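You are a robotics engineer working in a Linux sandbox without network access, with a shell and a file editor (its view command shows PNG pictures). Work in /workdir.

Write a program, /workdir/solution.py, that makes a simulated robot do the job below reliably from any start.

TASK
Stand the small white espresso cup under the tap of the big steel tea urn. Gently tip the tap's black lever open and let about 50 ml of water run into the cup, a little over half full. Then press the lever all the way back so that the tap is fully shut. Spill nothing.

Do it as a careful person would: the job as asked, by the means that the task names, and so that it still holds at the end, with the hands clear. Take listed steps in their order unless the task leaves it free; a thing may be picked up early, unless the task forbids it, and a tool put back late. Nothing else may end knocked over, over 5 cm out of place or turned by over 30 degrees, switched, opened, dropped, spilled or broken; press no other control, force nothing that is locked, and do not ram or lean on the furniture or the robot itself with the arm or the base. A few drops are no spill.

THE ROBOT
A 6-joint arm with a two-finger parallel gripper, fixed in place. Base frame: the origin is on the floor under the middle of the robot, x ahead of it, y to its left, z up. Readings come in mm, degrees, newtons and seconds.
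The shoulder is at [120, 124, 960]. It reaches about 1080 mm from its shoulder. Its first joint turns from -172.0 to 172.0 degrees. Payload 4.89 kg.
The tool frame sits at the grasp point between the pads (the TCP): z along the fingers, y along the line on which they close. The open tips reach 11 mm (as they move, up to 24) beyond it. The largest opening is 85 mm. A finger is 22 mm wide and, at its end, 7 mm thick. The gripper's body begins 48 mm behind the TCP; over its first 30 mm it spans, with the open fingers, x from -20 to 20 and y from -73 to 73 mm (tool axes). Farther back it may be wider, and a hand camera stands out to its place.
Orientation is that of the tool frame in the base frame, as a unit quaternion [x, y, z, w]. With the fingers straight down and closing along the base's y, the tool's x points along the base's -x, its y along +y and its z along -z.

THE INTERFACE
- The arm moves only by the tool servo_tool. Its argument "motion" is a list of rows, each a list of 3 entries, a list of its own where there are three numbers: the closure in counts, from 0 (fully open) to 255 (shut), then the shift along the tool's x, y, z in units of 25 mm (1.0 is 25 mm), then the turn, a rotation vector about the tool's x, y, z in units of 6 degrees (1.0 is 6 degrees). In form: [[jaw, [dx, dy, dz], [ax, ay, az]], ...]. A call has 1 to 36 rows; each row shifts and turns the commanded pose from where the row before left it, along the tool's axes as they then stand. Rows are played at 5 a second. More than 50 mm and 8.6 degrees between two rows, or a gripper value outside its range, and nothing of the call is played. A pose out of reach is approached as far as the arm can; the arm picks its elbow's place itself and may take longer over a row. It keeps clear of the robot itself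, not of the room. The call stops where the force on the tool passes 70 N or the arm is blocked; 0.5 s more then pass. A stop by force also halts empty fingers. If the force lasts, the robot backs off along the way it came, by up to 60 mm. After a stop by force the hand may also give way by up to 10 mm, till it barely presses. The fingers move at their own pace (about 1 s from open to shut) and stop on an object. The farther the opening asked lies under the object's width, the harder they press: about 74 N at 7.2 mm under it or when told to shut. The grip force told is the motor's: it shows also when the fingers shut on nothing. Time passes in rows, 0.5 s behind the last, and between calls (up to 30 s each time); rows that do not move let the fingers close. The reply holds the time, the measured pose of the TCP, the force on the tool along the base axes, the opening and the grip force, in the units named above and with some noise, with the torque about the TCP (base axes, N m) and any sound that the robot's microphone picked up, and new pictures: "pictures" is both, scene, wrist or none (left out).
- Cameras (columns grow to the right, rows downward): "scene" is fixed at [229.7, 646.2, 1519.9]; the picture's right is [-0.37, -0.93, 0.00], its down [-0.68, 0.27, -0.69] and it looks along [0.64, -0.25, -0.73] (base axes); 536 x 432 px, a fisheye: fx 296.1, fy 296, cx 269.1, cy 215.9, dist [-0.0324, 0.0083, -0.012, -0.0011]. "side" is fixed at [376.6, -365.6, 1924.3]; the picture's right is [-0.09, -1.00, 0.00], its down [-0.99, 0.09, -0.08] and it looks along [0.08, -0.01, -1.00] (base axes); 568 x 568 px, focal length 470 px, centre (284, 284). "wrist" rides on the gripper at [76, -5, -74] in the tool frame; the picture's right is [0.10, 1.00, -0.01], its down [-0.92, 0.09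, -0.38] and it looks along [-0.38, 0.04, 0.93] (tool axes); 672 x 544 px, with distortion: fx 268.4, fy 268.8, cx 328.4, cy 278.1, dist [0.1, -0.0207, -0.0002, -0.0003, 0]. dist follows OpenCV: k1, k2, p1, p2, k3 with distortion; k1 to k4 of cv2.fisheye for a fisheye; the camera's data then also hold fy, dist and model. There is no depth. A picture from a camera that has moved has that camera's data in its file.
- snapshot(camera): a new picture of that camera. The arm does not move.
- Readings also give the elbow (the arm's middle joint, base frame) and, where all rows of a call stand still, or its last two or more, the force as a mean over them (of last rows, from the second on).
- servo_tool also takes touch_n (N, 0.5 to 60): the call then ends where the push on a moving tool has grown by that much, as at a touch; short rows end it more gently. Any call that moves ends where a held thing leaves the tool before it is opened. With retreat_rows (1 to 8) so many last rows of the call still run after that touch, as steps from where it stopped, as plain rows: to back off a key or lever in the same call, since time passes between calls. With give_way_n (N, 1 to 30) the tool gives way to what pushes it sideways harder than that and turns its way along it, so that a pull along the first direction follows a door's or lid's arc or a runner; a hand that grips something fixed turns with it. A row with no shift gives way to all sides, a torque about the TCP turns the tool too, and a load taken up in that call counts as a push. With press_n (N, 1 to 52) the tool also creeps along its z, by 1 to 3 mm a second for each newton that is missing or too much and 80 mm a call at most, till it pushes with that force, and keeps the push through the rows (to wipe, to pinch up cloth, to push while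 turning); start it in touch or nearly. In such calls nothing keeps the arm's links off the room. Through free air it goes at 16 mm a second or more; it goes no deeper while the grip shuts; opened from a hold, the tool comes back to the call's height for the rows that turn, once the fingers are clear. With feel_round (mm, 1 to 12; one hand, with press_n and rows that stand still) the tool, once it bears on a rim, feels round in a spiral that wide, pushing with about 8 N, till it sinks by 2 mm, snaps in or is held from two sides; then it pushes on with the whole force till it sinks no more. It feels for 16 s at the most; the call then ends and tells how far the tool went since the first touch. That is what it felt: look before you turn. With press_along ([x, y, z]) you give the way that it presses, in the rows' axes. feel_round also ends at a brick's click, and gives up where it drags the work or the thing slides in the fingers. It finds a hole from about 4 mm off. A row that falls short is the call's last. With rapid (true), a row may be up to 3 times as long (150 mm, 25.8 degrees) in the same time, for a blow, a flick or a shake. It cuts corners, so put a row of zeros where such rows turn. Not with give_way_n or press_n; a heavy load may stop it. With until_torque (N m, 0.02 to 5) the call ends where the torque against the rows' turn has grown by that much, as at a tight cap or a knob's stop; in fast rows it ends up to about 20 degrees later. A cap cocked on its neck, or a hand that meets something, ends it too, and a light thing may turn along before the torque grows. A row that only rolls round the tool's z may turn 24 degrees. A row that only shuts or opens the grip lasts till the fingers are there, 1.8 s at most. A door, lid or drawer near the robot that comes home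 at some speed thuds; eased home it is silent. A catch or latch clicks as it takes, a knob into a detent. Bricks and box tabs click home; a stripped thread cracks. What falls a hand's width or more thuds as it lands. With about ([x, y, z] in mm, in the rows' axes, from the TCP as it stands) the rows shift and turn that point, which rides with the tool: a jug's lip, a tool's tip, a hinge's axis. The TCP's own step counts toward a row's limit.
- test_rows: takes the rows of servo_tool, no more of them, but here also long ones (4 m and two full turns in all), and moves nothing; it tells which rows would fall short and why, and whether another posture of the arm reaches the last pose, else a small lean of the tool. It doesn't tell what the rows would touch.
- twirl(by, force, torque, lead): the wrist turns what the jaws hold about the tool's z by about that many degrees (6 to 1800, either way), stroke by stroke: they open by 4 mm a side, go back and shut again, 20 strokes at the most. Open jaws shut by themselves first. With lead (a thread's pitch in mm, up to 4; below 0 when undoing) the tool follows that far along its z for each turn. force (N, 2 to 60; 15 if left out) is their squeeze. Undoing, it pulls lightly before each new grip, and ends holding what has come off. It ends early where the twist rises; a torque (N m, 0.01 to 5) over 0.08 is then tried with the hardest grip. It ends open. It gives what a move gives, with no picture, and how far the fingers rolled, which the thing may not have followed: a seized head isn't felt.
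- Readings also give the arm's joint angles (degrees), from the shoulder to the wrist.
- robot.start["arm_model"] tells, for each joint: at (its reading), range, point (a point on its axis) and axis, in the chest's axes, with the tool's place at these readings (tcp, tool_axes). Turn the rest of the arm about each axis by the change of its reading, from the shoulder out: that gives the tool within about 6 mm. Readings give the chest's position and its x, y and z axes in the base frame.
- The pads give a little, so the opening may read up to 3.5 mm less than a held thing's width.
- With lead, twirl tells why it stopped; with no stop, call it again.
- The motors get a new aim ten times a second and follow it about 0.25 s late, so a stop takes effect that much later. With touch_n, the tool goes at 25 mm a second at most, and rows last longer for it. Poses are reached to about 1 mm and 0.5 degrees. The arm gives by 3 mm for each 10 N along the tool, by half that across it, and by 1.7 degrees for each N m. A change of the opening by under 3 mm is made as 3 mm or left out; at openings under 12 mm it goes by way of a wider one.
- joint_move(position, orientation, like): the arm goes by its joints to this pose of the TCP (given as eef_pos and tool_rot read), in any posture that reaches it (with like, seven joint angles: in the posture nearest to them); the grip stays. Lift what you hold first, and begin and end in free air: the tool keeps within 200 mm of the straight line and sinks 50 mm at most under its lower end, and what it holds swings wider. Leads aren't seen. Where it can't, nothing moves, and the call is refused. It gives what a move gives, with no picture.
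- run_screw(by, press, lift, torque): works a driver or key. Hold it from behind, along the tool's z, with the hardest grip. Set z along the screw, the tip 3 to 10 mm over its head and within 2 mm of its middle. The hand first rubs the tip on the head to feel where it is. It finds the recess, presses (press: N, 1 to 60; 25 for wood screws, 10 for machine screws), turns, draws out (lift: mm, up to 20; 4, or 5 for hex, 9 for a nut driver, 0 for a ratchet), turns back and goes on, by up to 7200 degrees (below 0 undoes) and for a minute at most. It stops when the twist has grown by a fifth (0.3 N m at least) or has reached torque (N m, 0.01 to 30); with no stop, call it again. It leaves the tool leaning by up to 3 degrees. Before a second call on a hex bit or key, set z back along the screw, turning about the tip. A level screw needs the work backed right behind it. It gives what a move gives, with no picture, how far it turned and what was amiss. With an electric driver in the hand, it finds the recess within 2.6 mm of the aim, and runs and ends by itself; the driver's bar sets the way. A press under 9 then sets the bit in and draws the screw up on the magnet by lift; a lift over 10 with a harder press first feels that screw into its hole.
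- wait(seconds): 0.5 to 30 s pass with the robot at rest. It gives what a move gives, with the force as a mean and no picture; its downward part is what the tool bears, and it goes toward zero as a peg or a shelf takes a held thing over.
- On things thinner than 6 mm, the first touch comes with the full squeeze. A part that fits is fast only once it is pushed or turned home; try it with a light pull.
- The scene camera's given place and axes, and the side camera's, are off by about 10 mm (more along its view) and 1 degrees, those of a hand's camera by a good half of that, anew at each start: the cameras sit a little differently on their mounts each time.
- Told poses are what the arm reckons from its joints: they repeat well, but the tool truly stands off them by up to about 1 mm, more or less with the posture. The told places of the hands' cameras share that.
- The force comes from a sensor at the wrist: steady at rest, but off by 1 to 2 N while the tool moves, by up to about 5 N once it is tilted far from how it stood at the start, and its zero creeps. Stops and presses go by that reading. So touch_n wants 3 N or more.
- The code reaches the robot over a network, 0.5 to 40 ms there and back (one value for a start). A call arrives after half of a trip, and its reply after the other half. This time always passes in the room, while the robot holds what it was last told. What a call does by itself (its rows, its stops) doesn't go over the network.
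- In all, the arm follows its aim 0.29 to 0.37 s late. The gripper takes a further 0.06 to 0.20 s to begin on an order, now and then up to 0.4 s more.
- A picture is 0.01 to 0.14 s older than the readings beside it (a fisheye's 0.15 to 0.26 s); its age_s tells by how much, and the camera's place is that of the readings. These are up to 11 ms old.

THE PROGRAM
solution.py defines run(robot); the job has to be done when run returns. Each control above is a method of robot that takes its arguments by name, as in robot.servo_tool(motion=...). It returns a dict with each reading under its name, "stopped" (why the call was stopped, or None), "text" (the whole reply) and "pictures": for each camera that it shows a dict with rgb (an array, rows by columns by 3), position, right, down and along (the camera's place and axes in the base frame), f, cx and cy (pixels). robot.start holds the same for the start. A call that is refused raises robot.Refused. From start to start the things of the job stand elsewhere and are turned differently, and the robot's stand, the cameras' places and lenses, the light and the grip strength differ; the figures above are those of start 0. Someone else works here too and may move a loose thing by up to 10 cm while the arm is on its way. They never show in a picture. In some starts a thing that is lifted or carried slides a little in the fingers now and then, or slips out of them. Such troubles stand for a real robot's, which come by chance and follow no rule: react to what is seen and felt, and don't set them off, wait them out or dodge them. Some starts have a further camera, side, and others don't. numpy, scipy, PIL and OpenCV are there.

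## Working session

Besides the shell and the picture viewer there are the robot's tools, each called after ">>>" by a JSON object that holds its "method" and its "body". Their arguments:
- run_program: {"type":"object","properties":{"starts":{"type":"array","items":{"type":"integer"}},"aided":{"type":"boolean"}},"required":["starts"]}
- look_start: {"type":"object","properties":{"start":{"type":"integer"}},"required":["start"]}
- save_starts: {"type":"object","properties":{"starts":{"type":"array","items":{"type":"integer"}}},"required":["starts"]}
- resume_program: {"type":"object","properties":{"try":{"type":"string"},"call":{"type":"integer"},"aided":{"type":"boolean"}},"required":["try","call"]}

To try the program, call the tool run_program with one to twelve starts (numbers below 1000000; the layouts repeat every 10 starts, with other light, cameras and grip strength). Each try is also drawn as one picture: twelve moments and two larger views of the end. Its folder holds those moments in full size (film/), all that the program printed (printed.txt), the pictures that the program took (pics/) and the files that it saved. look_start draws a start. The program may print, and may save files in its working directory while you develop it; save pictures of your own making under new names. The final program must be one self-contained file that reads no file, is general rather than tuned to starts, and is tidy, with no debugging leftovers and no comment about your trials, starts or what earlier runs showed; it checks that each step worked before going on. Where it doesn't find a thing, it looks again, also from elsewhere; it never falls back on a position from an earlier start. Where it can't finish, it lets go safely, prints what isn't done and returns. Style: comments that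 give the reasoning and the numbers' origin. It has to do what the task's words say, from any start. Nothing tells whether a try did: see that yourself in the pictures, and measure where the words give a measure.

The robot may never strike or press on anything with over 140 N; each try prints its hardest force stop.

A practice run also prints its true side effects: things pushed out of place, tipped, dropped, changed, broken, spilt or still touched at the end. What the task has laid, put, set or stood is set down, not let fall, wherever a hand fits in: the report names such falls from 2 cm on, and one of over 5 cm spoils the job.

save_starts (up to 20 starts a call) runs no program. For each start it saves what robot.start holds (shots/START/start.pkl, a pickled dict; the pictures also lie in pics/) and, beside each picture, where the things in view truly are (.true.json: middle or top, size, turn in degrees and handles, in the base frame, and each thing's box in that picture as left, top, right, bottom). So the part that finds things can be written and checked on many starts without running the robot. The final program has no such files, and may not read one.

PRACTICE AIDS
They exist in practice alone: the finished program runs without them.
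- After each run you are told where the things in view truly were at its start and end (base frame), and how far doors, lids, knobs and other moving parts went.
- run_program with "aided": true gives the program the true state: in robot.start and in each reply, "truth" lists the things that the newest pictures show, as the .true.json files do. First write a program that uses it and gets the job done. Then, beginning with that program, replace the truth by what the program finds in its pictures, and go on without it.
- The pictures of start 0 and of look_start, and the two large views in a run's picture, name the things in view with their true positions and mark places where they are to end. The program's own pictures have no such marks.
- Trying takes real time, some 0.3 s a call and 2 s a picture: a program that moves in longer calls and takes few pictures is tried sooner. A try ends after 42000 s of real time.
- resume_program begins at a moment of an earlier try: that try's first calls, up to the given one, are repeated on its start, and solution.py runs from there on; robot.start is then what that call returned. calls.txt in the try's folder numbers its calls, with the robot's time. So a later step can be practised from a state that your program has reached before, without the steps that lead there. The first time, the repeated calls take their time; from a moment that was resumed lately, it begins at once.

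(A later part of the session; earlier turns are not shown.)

```bash
cd /workdir && wc -l src/*.py && cat src/p7_job.py
```

```text
   63 src/p0_head.py
  188 src/p1_view.py
  150 src/p2_urn.py
  128 src/p3_cup.py
  250 src/p4_room.py
   91 src/p5_arm.py
   22 src/p6_water.py
  341 src/p7_job.py
 1233 total


# ---------------------------------------------------------------- the job

UNDER_TAP = 14  # farther off the cup's axis, the stream would miss its flat bottom
LEVER_PITCHES = (62, 55, 48, 42)  # the wrist clears the urn and the camera looks into the cup; flatter reaches farther
LEVER_HOLD = 38  # the fingers work this high over the lever's pivot
WANTED, NEAR_ENOUGH = 50, 4  # ml
TAP_BEGINS, TAP_GAIN = 3, 0.7  # water runs from about this angle on, by about so many ml/s for each degree
GENTLE = 7  # gives a thin stream that doesn't splash out, and some 2 ml between two pictures
LOOKOUT_TURN = 54  # farther round, the robot's head is in the way of the raised arm


def lookout(turn, squint=0, pitch=70):
    """A pose at that bearing, high up and close to the robot, where the air is free."""
    return pose_at(ring(SHOULDER, 430, turn, 350), 1.35 * turn + squint, pitch)


class Job:
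    def __init__(self, robot):
        self.arm = Arm(robot)
        self.urn = self.cup = self.things = None
        self.held_at = None  # while the cup is held: the hand's height when it took it
        self.unloaded = None  # the force reading just before the lever is gripped
        self.tipped = 0.0  # how far the hand has been told to tip the lever
        self.unseen = 0.0  # the ml that the tap should have given since the level last rose

    @property
    def room(self):
        return Room(self.urn, self.arm.camera, self.things)

    def travel(self, goal):
        """Go there with the empty hand: straight, else over the top, else nearer to the robot."""
        room, start = self.room, self.arm.pose
        high = [shifted(pose, max(0, self.urn.counter + 270 - pose[2]) * UP) for pose in (start, goal)]
        middle = np.mean(high, axis=0)
        drawn_in = shifted(middle, -150 * level(bearing(middle)))
        needed = min(room.margin([start]) - 2, room.margin([goal]) - 2, ROOMY)
        for way in ([goal], [*high, goal], [high[0], drawn_in, high[1], goal], [drawn_in, high[1], goal]):
            if room.margin([start, *way]) >= needed and self.arm.reaches(*way):
                self.arm.go(*way, step=5, turn=3, touch_n=8)
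                return True
        return False

    def look_from(self, poses):
        """Views from those poses that can be reached safely."""
        room = self.room
        return [self.arm.look() for pose in poses if room.margin([pose]) > 0 and self.travel(pose)]

    def facing_pose(self, point, heading, distance, height, pitch, squint=0):
        """The camera `distance` before a point and `height` over it; the hand turns by `squint` less."""
        return self.arm.camera_at(point - distance * level(heading) + height * UP, heading - squint, pitch)

    # ---- finding things

    def survey(self, squint, pitch):
        """Pictures all round."""
        arm = self.arm
        start = arm.pose
        turn, radius = bearing(start), np.linalg.norm((start[:3] - SHOULDER)[:2])
        if abs(turn) > LOOKOUT_TURN:  # swing out from under the head before rising
            arm.go(*[pose_at(ring(SHOULDER, radius, b, start[2] - SHOULDER[2]), *start[3:])
                     for b in np.linspace(turn, math.copysign(LOOKOUT_TURN, turn), 5)])
        for goal in np.linspace(1, -1, 8) * math.copysign(LOOKOUT_TURN, turn):
            way = [lookout(b, squint, pitch) for b in np.linspace(bearing(arm.pose), goal, 3)[1:]]
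            if arm.reaches(*way):
                arm.go(*way)
                arm.look()
        arm.calibrate()

    def find_urn(self):
        self.arm.views, self.cup, self.things = [], None, None
        for squint, pitch in ((0, 70), (-20, 64), (20, 64)):
            self.survey(squint, pitch)
            self.urn = search_urn(self.arm.views)
            if self.urn and self.inspect_urn():
                return
            self.stand_clear()
        raise Unfinished("the urn's tap wasn't found")

    def inspect_urn(self):
        """Look closer at what may be the urn, then at its tap; True if foot, lever and spout fit."""
        arm, ahead = self.arm, bearing(self.urn.foot)
        # Only views of very different pitch show how high the camera sits on its mount.
        views = self.look_from([self.facing_pose(self.urn.foot, ahead + turn, 470, 340, pitch)
                                for turn, pitch in ((20, 85), (0, 40), (-20, 75))])
        arm.calibrate()
        urn, share = fit_foot(arm.views, self.urn.foot)
        if share < 0.55:
            return False
        self.urn = search_lever(arm.views, urn)[0]
        for spread in (30, 40, 20):
            # The hand keeps to the robot's side of the urn, away from the wall and the machines.
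            guess = self.urn.facing
            middle = ahead + np.clip(wrap(guess + 180 - ahead), -35, 35)
            close = self.look_from([self.facing_pose(self.urn.pivot, middle + turn, 200, height, pitch, 0.3 * turn)
                                    for turn, height, pitch in ((spread, 110, 60), (0, 80, 45), (-spread, 110, 60))])
            views += close
            arm.calibrate()
            urn, contrast = search_lever(views, fit_foot(arm.views, self.urn.foot)[0])
            self.urn, shares = fit_urn(views, urn)
            if (len(close) > 1 and contrast > 0.25 and shares[-len(close):].mean() > 0.7
                    and abs(wrap(self.urn.facing - guess)) < 15):
                return True
        return False

    def close_ups(self, rim):
        """Views of a rim from three sides, as near and as far apart as the room allows."""
        room = self.room
        for distance, spread, turn in itertools.product((130, 190, 240), (45, 30), (0, 20, -20, 40, -40, 60, -60)):
            poses = [self.facing_pose(rim, bearing(rim) + turn + side, distance, 195, 72, 0.4 * side)
                     for side in (-spread, 0, spread)]
            if room.margin(poses) > ROOMY:
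                return self.look_from(poses)
        return []

    def find_cup(self):
        """Measure the cup anew; the search begins where it was last."""
        urn, wide_views = self.urn, self.arm.views
        for sweep in range(3):
            if sweep:
                wide_views = self.look_from([
                    pose_at(ring(SHOULDER, 350 + 110 * sweep, b, urn.counter + 330 - SHOULDER[2]), b, 80)
                    for b in bearing(urn.foot) + np.array([-20, 0, 20, 40]) - 10 * sweep])
            if sweep or self.cup is None:
                guesses = [rim for score, rim in search_cups(wide_views, urn) if score > 0.4]
            else:
                guesses = [self.cup.rim]
            for rim in guesses:
                for _ in range(2):  # once more if it stood elsewhere or moved between the pictures
                    views = self.close_ups(rim)
                    score, rim = search_cups(views, urn)[0] if len(views) > 1 else (0, None)
                    if score < 0.4:
                        break
                    cup = measure_cup(views, rim)
                    if cup:
                        self.cup = cup
                        return views
        raise Unfinished("the espresso cup wasn't found")

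    # ---- the cup

    def cup_is_under_tap(self):
        return np.linalg.norm((self.cup.rim - self.urn.under_tap)[:2]) < UNDER_TAP

    def cup_has_stayed(self):
        """Look whether the cup is still in its place; from too low to see its rim, the grip has to tell."""
        arm, cup = self.arm, self.cup
        tilt = tipping(cup.toward, cup.lean)
        sight = unit(arm.tcp + arm.axes @ arm.camera - cup.rim)
        if sight @ tilt[:, 2] < 0.38:
            return True
        spot, _, score = spot_rim(arm.look(), cup.rim, tilt)
        return score > CLEAR_RIM and np.linalg.norm(np.cross(spot - cup.rim, sight)) < 4

    def stand_cup(self):
        """Bring the cup under the tap; if it is moved, slips or leans, it is looked for and taken again."""
        for _ in range(10):
            self.find_cup()
            if self.cup_is_under_tap() and not self.cup.lean:
                return
            self.move_cup(self.begin_plan())
        raise Unfinished("the cup didn't come to stand under the tap")

    def begin_plan(self):
        """Choose how to move the cup, and go to where that begins."""
        urn, cup = self.urn, self.cup
        self.things, spots = map_things(self.arm.views, urn, cup)
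        room = self.room
        plans = carries(room, urn, cup, spots)
        if not plans or plans[0].margin < 0:
            plans = best_first(plans + turnings(room, cup, [-90, -60, 60, 90] + [0] * bool(cup.lean)))
        for plan in plans:
            # The map makes things a little too big, and moves near the counter stop at a touch.
            if plan.margin > -6 and self.arm.reaches(*plan.approach, *plan.way) and self.travel(plan.approach[0]):
                return plan
        raise Unfinished("there is no clear way to bring the cup under the tap")

    def move_cup(self, plan):
        arm, cup = self.arm, self.cup
        try:
            if all(self.cup_has_stayed() and arm.move(pose, step=5, turn=3, touch_n=5)
                   for pose in plan.approach[1:]) and self.grip_cup():
                self.held_at = arm.tcp[2]
                arm.move(*plan.way, step=10, turn=3, touch_n=10)  # ends early if the cup slips out
                cup.rim = np.r_[ring(arm.tcp, GRIP_BACK, arm.pose[3])[:2], cup.rim[2]]
        finally:
            self.let_go()

    def grip_cup(self):
        """Close to 8 mm under the cup's width, a firm grip; True if something that wide is held."""
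        width = 2 * RIM_RADIUS * self.cup.wide
        return abs(self.arm.grip(width - 8) - width) < 4.5 and self.arm.reply["gripper_force"] > 10

    def let_go(self):
        """Set down the cup if it is held, open the hand and draw it away."""
        arm = self.arm
        if self.held_at is not None and arm.reply["gripper_force"] > 5:
            arm.move(shifted(arm.pose, (self.held_at - 10 - arm.tcp[2]) * UP), step=1.5, touch_n=4)
        self.held_at = None
        arm.grip(OPEN)
        room, pose = self.room, arm.pose
        away = max(shifted(pose, HOVER * UP), backed(pose, 70), key=lambda end: room.margin([(pose + end) / 2, end]))
        arm.move(away, step=5, touch_n=10)

    # ---- the tap

    def draw_water(self):
        """Fill the cup and shut the tap; gives the ml once the level stands still with the hand off the lever."""
        for _ in range(3):
            pressed_home = self.work_tap()
            before = self.water()[0]
            self.arm.force(seconds=6)
            water = self.water()[0]
            if pressed_home and water < before + 2.5:
                if abs(water - WANTED) > 2 * NEAR_ENOUGH:
                    raise Unfinished(f"the tap is shut, but the cup's level reads {water:.0f} ml")
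                return water
        raise Unfinished("the tap couldn't be pressed fully shut")

    def work_tap(self):
        """Pour what is missing; whatever happens, the lever is turned back. True if its stop was felt."""
        arm, hold = self.arm, self.come_to_lever()
        try:
            self.grip_lever(hold)
            try:
                for _ in range(3):  # tops up if the level settles too low
                    self.pour()
            finally:
                pressed_home = self.press_shut()
        finally:
            arm.grip(40)
            arm.move(backed(hold, 50), step=10)
            arm.grip(OPEN)
        return pressed_home

    def come_to_lever(self):
        """Bring the open hand near the lever; gives the pose in which to hold it."""
        arm, urn = self.arm, self.urn
        for pitch in LEVER_PITCHES:
            # Nearly shut, the pads lie 14 mm ahead of the TCP.
            hold = backed(pose_at(urn.pivot + LEVER_HOLD * urn.tall * UP, urn.facing + 180, pitch), 14)
            near, pressed = backed(hold, 50), turned(hold, urn.pivot, tipping(urn.facing, -6))
            if self.room.margin([near]) > 5 and self.travel(near) and arm.reaches(hold, pressed):
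                if not lever_is_there(arm.look(), urn):
                    raise Unfinished("the lever isn't where it was")
                return hold
        raise Unfinished("the lever is out of reach")

    def grip_lever(self, hold):
        """Take the lever by its sides, so that it can be eased open and turned back at once."""
        arm, width = self.arm, LEVER_WIDTH * self.urn.wide
        arm.grip(40)
        arm.go(hold, step=5, touch_n=6)
        self.unloaded, self.tipped = arm.force(), 0.0
        if abs(arm.grip(width - 4.5) - width) > 3.5 or arm.reply["gripper_force"] < 5:
            raise Unfinished("the fingers didn't get hold of the lever")
        # A millimetre to the side pushes the urn with 3 to 4 N, so the hand yields.
        across = level(self.urn.facing + 90)
        for _ in range(4):
            push = (arm.force() - self.unloaded) @ across
            if abs(push) < 1:
                break
            arm.go(shifted(arm.pose, np.clip(push / 4, -2, 2) * across))
        if arm.reply["gripper_force"] < 30:  # the pads slide at about 0.3 of their squeeze
            arm.grip(width - 8)

    def tip_lever(self, *angles):
        """Turn the held lever outward about its pivot, through the angles, one to a row."""
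        arm, urn = self.arm, self.urn
        way = [turned(arm.pose, urn.pivot, tipping(urn.facing, angle - self.tipped)) for angle in angles]
        self.tipped = angles[-1]
        arm.move(*way, turn=8)

    def water(self):
        """The ml in the cup, and the time."""
        view, time = self.arm.watch()
        water = water_in(view, self.cup, self.urn.counter)
        if water is None:
            raise Unfinished("the cup didn't stay under the tap")
        return water, time

    def pour(self):
        """If water is missing, let it run until the level says that it is enough.

        Running water reads about as much too high as still comes while the lever goes
        back. The tap's usual flow only guards against filling the cup blindly.
        """
        water, time = lately = self.water()
        if water + self.unseen > WANTED - NEAR_ENOUGH:
            return
        self.tip_lever(GENTLE)
        portion = 0  # what runs from one picture to the next
        while water + self.unseen + portion / 2 < WANTED:
            seen, now = self.water()
            portion = (now - time) * TAP_GAIN * (self.tipped - TAP_BEGINS)
            self.unseen = 0 if seen > water else self.unseen + portion
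            water, time = max(water, seen), now
            if time > lately[1] + 7:
                if water < lately[0] + 7:  # a mere dribble
                    self.tip_lever(self.tipped + 1.5)
                lately = water, time
        self.tip_lever(-0.5)

    def press_shut(self):
        """Turn the lever back and press it against its stop; True if that is felt.

        A few degrees past upright take up the give of pads and arm; more would shift the urn.
        """
        def resistance(angle):
            self.tip_lever(angle)
            return (self.arm.force(0.5) - self.unloaded) @ self.urn.out

        push = friction = max(resistance(-0.5), 1)
        while push < friction + 4 and self.tipped > -4:
            push = resistance(self.tipped - 1)
        return push > 3

    def stand_clear(self):
        """Bring the hand back up, near to the robot."""
        if self.urn:
            self.travel(lookout(np.clip(bearing(self.arm.pose), -LOOKOUT_TURN, LOOKOUT_TURN)))


def run(robot):
    job = Job(robot)
    for _ in range(3):  # after a trouble, everything is looked at anew
        undone = "standing the cup under the tap and drawing the water"
        try:
            job.find_urn()
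            job.stand_cup()
            undone = "drawing 50 ml of water"
            outcome = f"Done: the cup holds about {job.draw_water():.0f} ml, and the tap is shut."
            undone = None
        except (Unfinished, robot.Refused) as trouble:
            outcome = f"Not done: {undone}; {trouble}."
        with contextlib.suppress(Unfinished, robot.Refused):
            job.stand_clear()
        if not undone:
            break
    print(outcome)
```

```bash
cd /workdir && cat src/p0_head.py src/p4_room.py src/p5_arm.py
```

```text
"""Draw about 50 ml of water from the tea urn into the espresso cup.

Everything is found with the wrist camera, by fitting the outlines of the urn's
foot, the lever and the cup's rim to pictures from several sides. The hand works
with its camera underneath: that keeps the last joint mid-range and lets the
camera look into the cup while the fingers hold the lever, so the tap is shut by
the water level that is seen and not by a clock.

Lengths are in mm and angles in degrees. A pose is [x, y, z, heading, pitch, bank]:
the TCP, the compass direction of the fingers, how far they point below level, and
how far the line on which they close is off level.
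"""
import contextlib
import itertools
import math
from types import SimpleNamespace

import cv2
import numpy as np
from scipy import ndimage
from scipy.optimize import least_squares, minimize
from scipy.signal import fftconvolve
from scipy.spatial import cKDTree
from scipy.spatial.transform import Rotation

UP = np.array([0.0, 0.0, 1.0])


class Unfinished(Exception):
    """A step that can't be done; the text says which."""


def unit(v):
    return v / np.linalg.norm(v, axis=-1, keepdims=True)


def level(angle):
    """The level unit vector(s) of a compass angle."""
    a = np.radians(angle)
    return np.stack([np.cos(a), np.sin(a), np.zeros_like(a)], axis=-1)


def compass(v):
    return np.degrees(np.arctan2(v[..., 1], v[..., 0]))


def wrap(angle):
    return (angle + 180.0) % 360.0 - 180.0


def ring(centre, radius, angle, height=0.0):
    """Points round an upright axis; radius, angle and height broadcast."""
    return (centre + np.asarray(radius, float)[..., None] * level(angle)
            + np.asarray(height, float)[..., None] * UP)


def first_of(entries):
    return entries[0]


def tipping(toward, angle):
    """The turn that tips an upright thing toward a compass direction."""
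    return Rotation.from_rotvec(angle * level(toward + 90), degrees=True).as_matrix()


# ---------------------------------------------------------------- free space

THINGS_TOP = 150  # the height of the teapots, the tallest loose things here


def bare_counter(view, seeds):
    """1 where the picture shows the plain counter: the edgeless patch that most seeds lie in."""
    detail = cv2.GaussianBlur(view.grey, (0, 0), 1.0) - cv2.GaussianBlur(view.grey, (0, 0), 2.2)
    plain = (cv2.GaussianBlur(np.abs(detail), (0, 0), 1.2) < GRAIN) & ~view.hand
    disc = cv2.getStructuringElement(cv2.MORPH_ELLIPSE, (13, 13))  # bridges gaps in faint edges
    _, patches = cv2.connectedComponents(cv2.erode(plain.astype(np.uint8), disc))
    pixels = view.project(seeds[np.isfinite(view.sample(seeds))]).astype(int)
    votes = np.bincount(patches[pixels[:, 1], pixels[:, 0]], minlength=2)[1:]
    patch = (patches == np.argmax(votes) + 1) & (votes.max() >= max(12, 0.4 * len(pixels)))
    return cv2.dilate(cv2.dilate(patch.astype(np.float32), disc), np.ones((5, 5)))


def map_things(views, urn, cup):
    """Points that may lie in something else on the counter, and bare spots of the counter.

    A point is free if any view shows bare counter through it, if it lies before the
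    counter's edge, or if nothing that stands on the counter could reach out to it.
    """
    foot, step = np.r_[cup.rim[:2], urn.counter], 10
    seeds = np.r_[np.linspace(foot, urn.under_tap, 30), ring(urn.foot, 180, urn.facing + np.arange(-60, 61, 4))]
    low, high = np.minimum(foot, urn.under_tap) - 450, np.maximum(foot, urn.under_tap) + 450
    x, y, z = np.mgrid[low[0]:high[0]:step, low[1]:high[1]:step, 0:THINGS_TOP + 1:step]
    points = np.stack([x, y, urn.counter + z], axis=-1)
    shown_bare = np.nansum([view.sample(points, bare_counter(view, seeds)) for view in views], axis=0)
    bare = shown_bare[..., 0] > 1.5
    # The counter and all that lies behind it, as the robot sees it.
    corners = np.r_[points[bare, 0, :2], 4 * points[bare, 0, :2], [foot[:2], urn.foot[:2]]]
    hull = cv2.convexHull(((corners - low[:2]) / step)[:, ::-1].round().astype(np.int32))
    filled = (shown_bare < 0.5) & (z > 15) & (cv2.fillConvexPoly(np.zeros(bare.shape, np.uint8), hull, 1) > 0)[..., None]
    # The urn has a shape of its own, and the cup is no obstacle.
    for middle, radius in ((urn.foot, FOOT_RADIUS + 45), (urn.under_tap, 45), (foot, 50),
                           (ring(foot, 50, cup.handle), 32)):
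        filled &= np.hypot(x - middle[0], y - middle[1]) > radius
    standing = filled[..., 2:6].all(axis=2)
    overhang = ndimage.distance_transform_edt(~standing)[..., None] * step
    filled &= overhang <= np.minimum(z, 70)  # as far as a teapot's spout
    # Specks that hang in the air are no part of a thing.
    filled = ndimage.binary_propagation(filled & (z == 20), np.ones((3, 3, 3)), filled)
    return points[filled], points[::5, ::5, 0][ndimage.binary_erosion(bare, iterations=4)[::5, ::5]]


def urn_surface(urn):
    """Points on the urn's body, lid, handles, tap and heat dial."""
    def drum(centre, radius, low, high):
        return ring(centre, radius * urn.wide, np.arange(0, 360, 360 / radius)[:, None],
                    np.linspace(low, high, (high - low) // 8 + 1) * urn.tall).reshape(-1, 3)

    def beside(radius, turn):
        return ring(urn.foot, radius * urn.wide, urn.facing + turn)

    return np.concatenate([drum(urn.foot, FOOT_RADIUS, 0, 250), drum(urn.foot, FOOT_RADIUS + 6, 250, URN_TOP),
                           drum(urn.under_tap, 12, SPOUT_LOW, LEVER_TOP), drum(beside(116, -29), 18, 32, 68),
                           drum(beside(115, 90), 45, 300, 360), drum(beside(115, -90), 45, 300, 360)])


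# The arm's build, from robot.start["arm_model"].
SHOULDER = np.array([60.0, 0.0, 960.0])  # where the axes of the first two joints cross
SIDE_STEP, UPPER_ARM, FOREARM, WRIST_SIDE, WRIST_LINK, HAND_LENGTH = 134, 425, 392, 127, 100, 242
OPEN = 85
ROOMY = 12  # a margin beyond which more room is worth nothing
HOVER = 80  # from this high over the grasp the camera sees the whole rim


def tool_axes(poses):
    """The tool's axes, as columns, with the camera (on its x) underneath."""
    return Rotation.from_euler("ZXY", poses[..., [3, 5, 4]] + [0, 0, 90], degrees=True).as_matrix()


def bearing(point):
    return compass(point[:3] - SHOULDER)


def pose_at(point, heading, pitch, bank=0.0):
    """A pose; its heading counts from the arm's own, so that the wrist never turns the long way round."""
    return np.r_[point[:3], bearing(point) + wrap(heading - bearing(point)), pitch, bank]


def pose_of(point, axes):
    heading, bank, dip = Rotation.from_matrix(axes).as_euler("ZXY", degrees=True)
    return pose_at(point, heading, wrap(dip - 90), bank)


def shifted(pose, shift):
    return pose + np.r_[shift, 0, 0, 0]


def turned(pose, pivot, turn):
    return pose_of(pivot + turn @ (pose[:3] - pivot), turn @ tool_axes(pose))


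def backed(pose, distance):
    """The pose drawn back along the fingers."""
    return shifted(pose, -distance * tool_axes(pose)[:, 2])


def between(way, step, turn):
    """Poses along a way, at most `step` and `turn` apart."""
    poses = [way[0]]
    for a, b in zip(way, way[1:]):
        count = math.ceil(max(np.linalg.norm((b - a)[:3]) / step, np.linalg.norm((b - a)[3:]) / turn, 1))
        poses.extend(np.linspace(a, b, count + 1)[1:])
    return np.array(poses)


def hand_balls(camera, width):
    """Balls (x, y, z in the tool's frame, radius) that cover the hand, its camera and the wrist."""
    pad = width / 2 + 4
    fingers = [(x, side * y, z, r) for side in (-1, 1) for x, y, z, r in (
        (-6, pad, 7, 7), (6, pad, 7, 7), (-6, pad, -8, 7), (6, pad, -8, 7),
        (0, pad + 3, -26, 13), (0, pad + 8, -50, 21), (0, pad + 5, -74, 23))]
    body = [(0, 0, -68, 24), (0, 0, -105, 40), (0, 0, -150, 42), (0, 0, -195, 44), (0, 0, -HAND_LENGTH, 55)]
    plug = [(-48, y, -92, 8) for y in (-16, 0, 16)] + [(-36, 0, -112, 24)]  # its edge is what meets the lever
    return np.array(fingers + body + plug + [(*(camera + [5, 0, -13]), 25), (50, 0, -105, 22)])


class Room:
    """What the arm has to keep clear of."""

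    def __init__(self, urn, camera, things=None):
        self.counter, self.camera = urn.counter, camera
        self.urn = cKDTree(urn_surface(urn))
        self.things = None if things is None else cKDTree(things)

    def margin(self, way, handle=None):
        """The least room to spare along a way; negative if it is too tight or out of reach.

        With `handle`, the hand holds the cup, whose handle is turned that far from the heading.
        """
        poses = between(way, 15, 5)
        tcp, axes = poses[:, None, :3], tool_axes(poses)
        balls = hand_balls(self.camera, OPEN if handle is None else 2 * RIM_RADIUS)
        parts = [(tcp + np.einsum("nij,kj->nki", axes, balls[:, :3]), balls[:, 3])]
        # The wrist's housings hang as low as the teapots are high, so the arm counts too.
        wrist = poses[:, :3] - HAND_LENGTH * axes[..., 2] - SHOULDER
        swing = compass(wrist) - np.degrees(np.arcsin(SIDE_STEP / np.maximum(np.hypot(*wrist.T[:2]), SIDE_STEP)))
        left = level(swing + 90)
        second = wrist + WRIST_LINK * unit(np.cross(left, axes[..., 2]))
        first = second - WRIST_SIDE * left
        span = np.linalg.norm(first, axis=1, keepdims=True)
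        bend = np.arccos(np.clip((FOREARM ** 2 + span ** 2 - UPPER_ARM ** 2) / (2 * FOREARM * span), -1, 1))
        to_elbow = (np.cross(first, left) * np.sin(bend) - first * np.cos(bend)) / span
        links = ([second + 0.2 * (second - wrist)] + [second - k * 49 * left for k in range(4)]
                 + [first + k * 50 * to_elbow for k in range(7)])
        parts.append((SHOULDER + np.stack(links, axis=1), [43] * len(links)))
        lowest = min((centres[..., 2] - radii).min() for centres, radii in parts) - self.counter
        if handle is not None:
            parts.append((ring(tcp, [0, 0, 42, 54], poses[:, 3:4] + handle, [-8, -28, -16, -16]), [32, 27, 15, 15]))
        centres, radii = np.concatenate([p[0] for p in parts], axis=1), np.concatenate([p[1] for p in parts])

        def gap(tree):
            return (tree.query(centres, distance_upper_bound=120)[0] - radii).min()

        # The urn is known to about 2 mm, the other things only to the step of their map.
        # Until they are mapped, the arm stays above them all.
        others = lowest - THINGS_TOP if self.things is None else min(gap(self.things) - 10, lowest)
        return min(gap(self.urn) - 3, others, UPPER_ARM + FOREARM - 8 - span.max())


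CARRY_HEIGHT = 17  # low, so that a cup that slips out hardly falls; the rim passes well under the spout
GRIP_BACK, GRIP_DEPTH = 5, 3  # the TCP from the rim's middle: the pads then hold the rim at their centre
# Turns of the handle from the hand's heading, with their costs. It is best carried pointing
# back at the hand; within 32 degrees of sideways it would be in a finger's way.
HANDLE_TURNS = {180: 0, 168: 0.5, 156: 1, 145: 1.5, 134: 5, 124: 9, 58: 11, 50: 8, 40: 5.5, 25: 6, 0: 7}


def best_first(plans):
    return sorted(plans, key=lambda plan: plan.cost - min(plan.margin, ROOMY))


def extended(plan, margin, cost, way):
    return SimpleNamespace(margin=min(plan.margin, margin), cost=plan.cost + cost, way=way,
                           handle=plan.handle, approach=plan.approach)


def grasps(room, cup, pitch):
    """Plans that lift the cup and then turn it upright, so that the hand has that pitch.

    A plan has its margin and cost, the handle's turn from the hand's heading, the
    approach of the open hand, and the way with the cup.
    """
    for handle in sorted({wrap(side * turn) for turn in HANDLE_TURNS for side in (-1, 1)}):
        heading = cup.handle - handle
        upright = pose_at(ring(cup.rim, -GRIP_BACK, heading, -GRIP_DEPTH), heading, pitch)
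        # Righted a little too far, the cup would rock back onto its handle when it is let go.
        grasp = turned(upright, cup.rim, tipping(cup.toward, min(cup.lean, LEANING)))
        twist = abs(upright[3] - bearing(upright))
        if twist > 115:
            continue
        # A steep hand sees the rim all the way down, and its camera passes over a cup that
        # is moved meanwhile. Near the urn it has to come flatter, and under the tap aslant.
        options = []
        for rank, (steep, slant) in enumerate(((80, 0), (68, 0), (0, 0), (0, 60))):
            low = np.r_[grasp[:4], max(steep, grasp[4]), grasp[5]]
            approach = [shifted(low, part * (HOVER * UP - slant * level(heading))) for part in (1, 0.3, 0)] + [grasp]
            options.append(SimpleNamespace(margin=room.margin(approach), handle=handle, approach=approach,
                                           cost=HANDLE_TURNS[abs(handle)] + (twist / 50) ** 2 + 1.5 * rank,
                                           way=[shifted(pose, CARRY_HEIGHT * UP) for pose in (grasp, upright)]))
        yield best_first(options)[0]


def set_down_margin(room, way, handle):
    """The margin for going along a way with the cup, setting it down and drawing the hand back."""
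    down = shifted(way[-1], -CARRY_HEIGHT * UP)
    return min(room.margin([*way, down], handle), room.margin([down, backed(down, 70)]))


def carries(room, urn, cup, spots):
    """Plans to bring the cup under the tap, straight or by way of one of the bare spots."""
    ends = []
    # A steeper hand lifts the wrist over the teapots but comes nearer to the lever, so
    # the cup then stands farther out; the stream still meets its flat bottom.
    for pitch, set_out in ((46, 3), (52, 5), (57, 9)):
        for plan, askew in itertools.product(grasps(room, cup, pitch), range(-50, 51, 10)):
            heading, (lifted, upright) = urn.facing + 180 + askew, plan.way
            goal = np.r_[(urn.under_tap + set_out * urn.out)[:2], upright[2]]
            way = [pose_at(ring(goal, -GRIP_BACK - before, heading), heading, pitch) for before in (50, 0)]
            ends.append(extended(plan, set_down_margin(room, way, plan.handle),
                                 0.04 * abs(askew) + set_out / 10, [lifted, *way]))
    detour = np.linalg.norm(spots - cup.rim, axis=1) + np.linalg.norm(spots - urn.under_tap, axis=1)
    plans = []
    for plan in best_first(ends)[:12]:
        lifted, entry, last = plan.way
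        options = []
        for stop in [[]] + [[np.r_[spot[:2], entry[2], heading, entry[4:]]] for spot in spots[np.argsort(detour)[:60]]
                            for heading in np.linspace(lifted[3], entry[3], 3)]:
            margin = room.margin([lifted, *stop, entry], plan.handle)
            options.append(extended(plan, margin, len(stop), [lifted, *stop, entry, last]))
            if margin >= min(plan.margin, ROOMY):
                break
        plans.append(best_first(options)[0])
    return best_first(plans)


def turnings(room, cup, turns):
    """Plans to set the cup upright where it is, turned by one of `turns`, best with its handle to the robot."""
    plans = []
    for pitch in range(38, 75, 6):
        for plan, turn in itertools.product(grasps(room, cup, pitch), turns):
            way = [*plan.way, turned(plan.way[-1], cup.rim, Rotation.from_euler("z", turn, degrees=True).as_matrix())]
            if abs(way[-1][3] - bearing(cup.rim)) < 115:
                cost = 0.05 * abs(wrap(cup.handle + turn - bearing(cup.rim) - 180)) - pitch / 20
                plans.append(extended(plan, set_down_margin(room, way, plan.handle), cost, way))
    return best_first(plans)


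# ---------------------------------------------------------------- the arm

class Arm:
    """Moves by poses, and keeps the pictures that it takes with the hand open."""

    def __init__(self, robot):
        self.robot, self.reply, self.width = robot, robot.start, OPEN
        self.views, self.fix = [], np.zeros(6)
        self.first = View(self.picture(), self.fix)
        self.first_tool = (self.tcp, self.axes)
        self.mount_camera()

    @property
    def tcp(self):
        return np.array(self.reply["eef_pos"], float)

    @property
    def axes(self):
        return Rotation.from_quat(self.reply["tool_rot"]).as_matrix()

    @property
    def pose(self):
        return pose_of(self.tcp, self.axes)

    def mount_camera(self):
        tcp, axes = self.first_tool
        self.camera = (self.first.place - tcp) @ axes
        self.first.hand[:] = hand_mask(self.first, self.camera, axes.T @ self.first.axes)

    def calibrate(self):
        calibrate(self.views[-16:])
        self.mount_camera()

    def picture(self):
        return self.robot.snapshot(camera="wrist")["pictures"]["wrist"]

    def look(self):
        self.views.append(View(self.picture(), self.fix, self.first.hand))
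        return self.views[-1]

    def watch(self):
        """A view that isn't kept, and its time."""
        self.reply = self.robot.servo_tool(motion=[self.row()], pictures="wrist")
        return View(self.reply["pictures"]["wrist"], self.fix), self.reply["t"]

    def camera_at(self, place, heading, pitch):
        """The pose that puts the camera at `place`."""
        return pose_at(place - tool_axes(pose_at(place, heading, pitch)) @ self.camera, heading, pitch)

    def row(self, shift=np.zeros(3), turn=np.zeros(3)):
        return [round(255 * (1 - self.width / OPEN)), (shift / 25).tolist(), (turn / 6).tolist()]

    def rows(self, poses):
        places, axes = [self.tcp, *poses[:, :3]], [self.axes, *tool_axes(poses)]
        return [self.row((q - p) @ a, Rotation.from_matrix(a.T @ b).as_rotvec(degrees=True))
                for p, q, a, b in zip(places, places[1:], axes, axes[1:])]

    def reaches(self, *way):
        poses = between([self.pose, *way], 30, 10)[1:]
        poses = poses[::-math.ceil(len(poses) / 36)][::-1]
        return "would fall short" not in self.robot.test_rows(motion=self.rows(poses))["text"]

    def move(self, *way, step=25, turn=6, **options):
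        """Go through the poses by `step` and `turn` a row; False if something stopped the arm."""
        rows = self.rows(between([self.pose, *way], step, turn)[1:]) + [self.row()]
        for first in range(0, len(rows), 36):
            self.reply = self.robot.servo_tool(motion=rows[first:first + 36], **options)
            if self.reply["stopped"]:
                return False
        return True

    def go(self, *way, **options):
        """A move that has to arrive."""
        if not self.move(*way, **options):
            raise Unfinished(f"the arm was stopped on its way ({self.reply['stopped']})")
        if np.linalg.norm(self.tcp - way[-1][:3]) > 5:
            raise Unfinished("the arm fell short of where it had to go")

    def grip(self, width):
        """Ask for an opening; gives the opening that the fingers reach."""
        rows = 2 + math.ceil(abs(width - self.reply["width"]) / 15)  # they make 17 mm a row
        self.width = width
        self.reply = self.robot.servo_tool(motion=[self.row()] * rows)
        return self.reply["width"]

    def force(self, seconds=1.0):
        """The mean force on the hand while it rests."""
        self.reply = self.robot.wait(seconds=seconds)
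        return np.array(self.reply["ft_force"], float)
```

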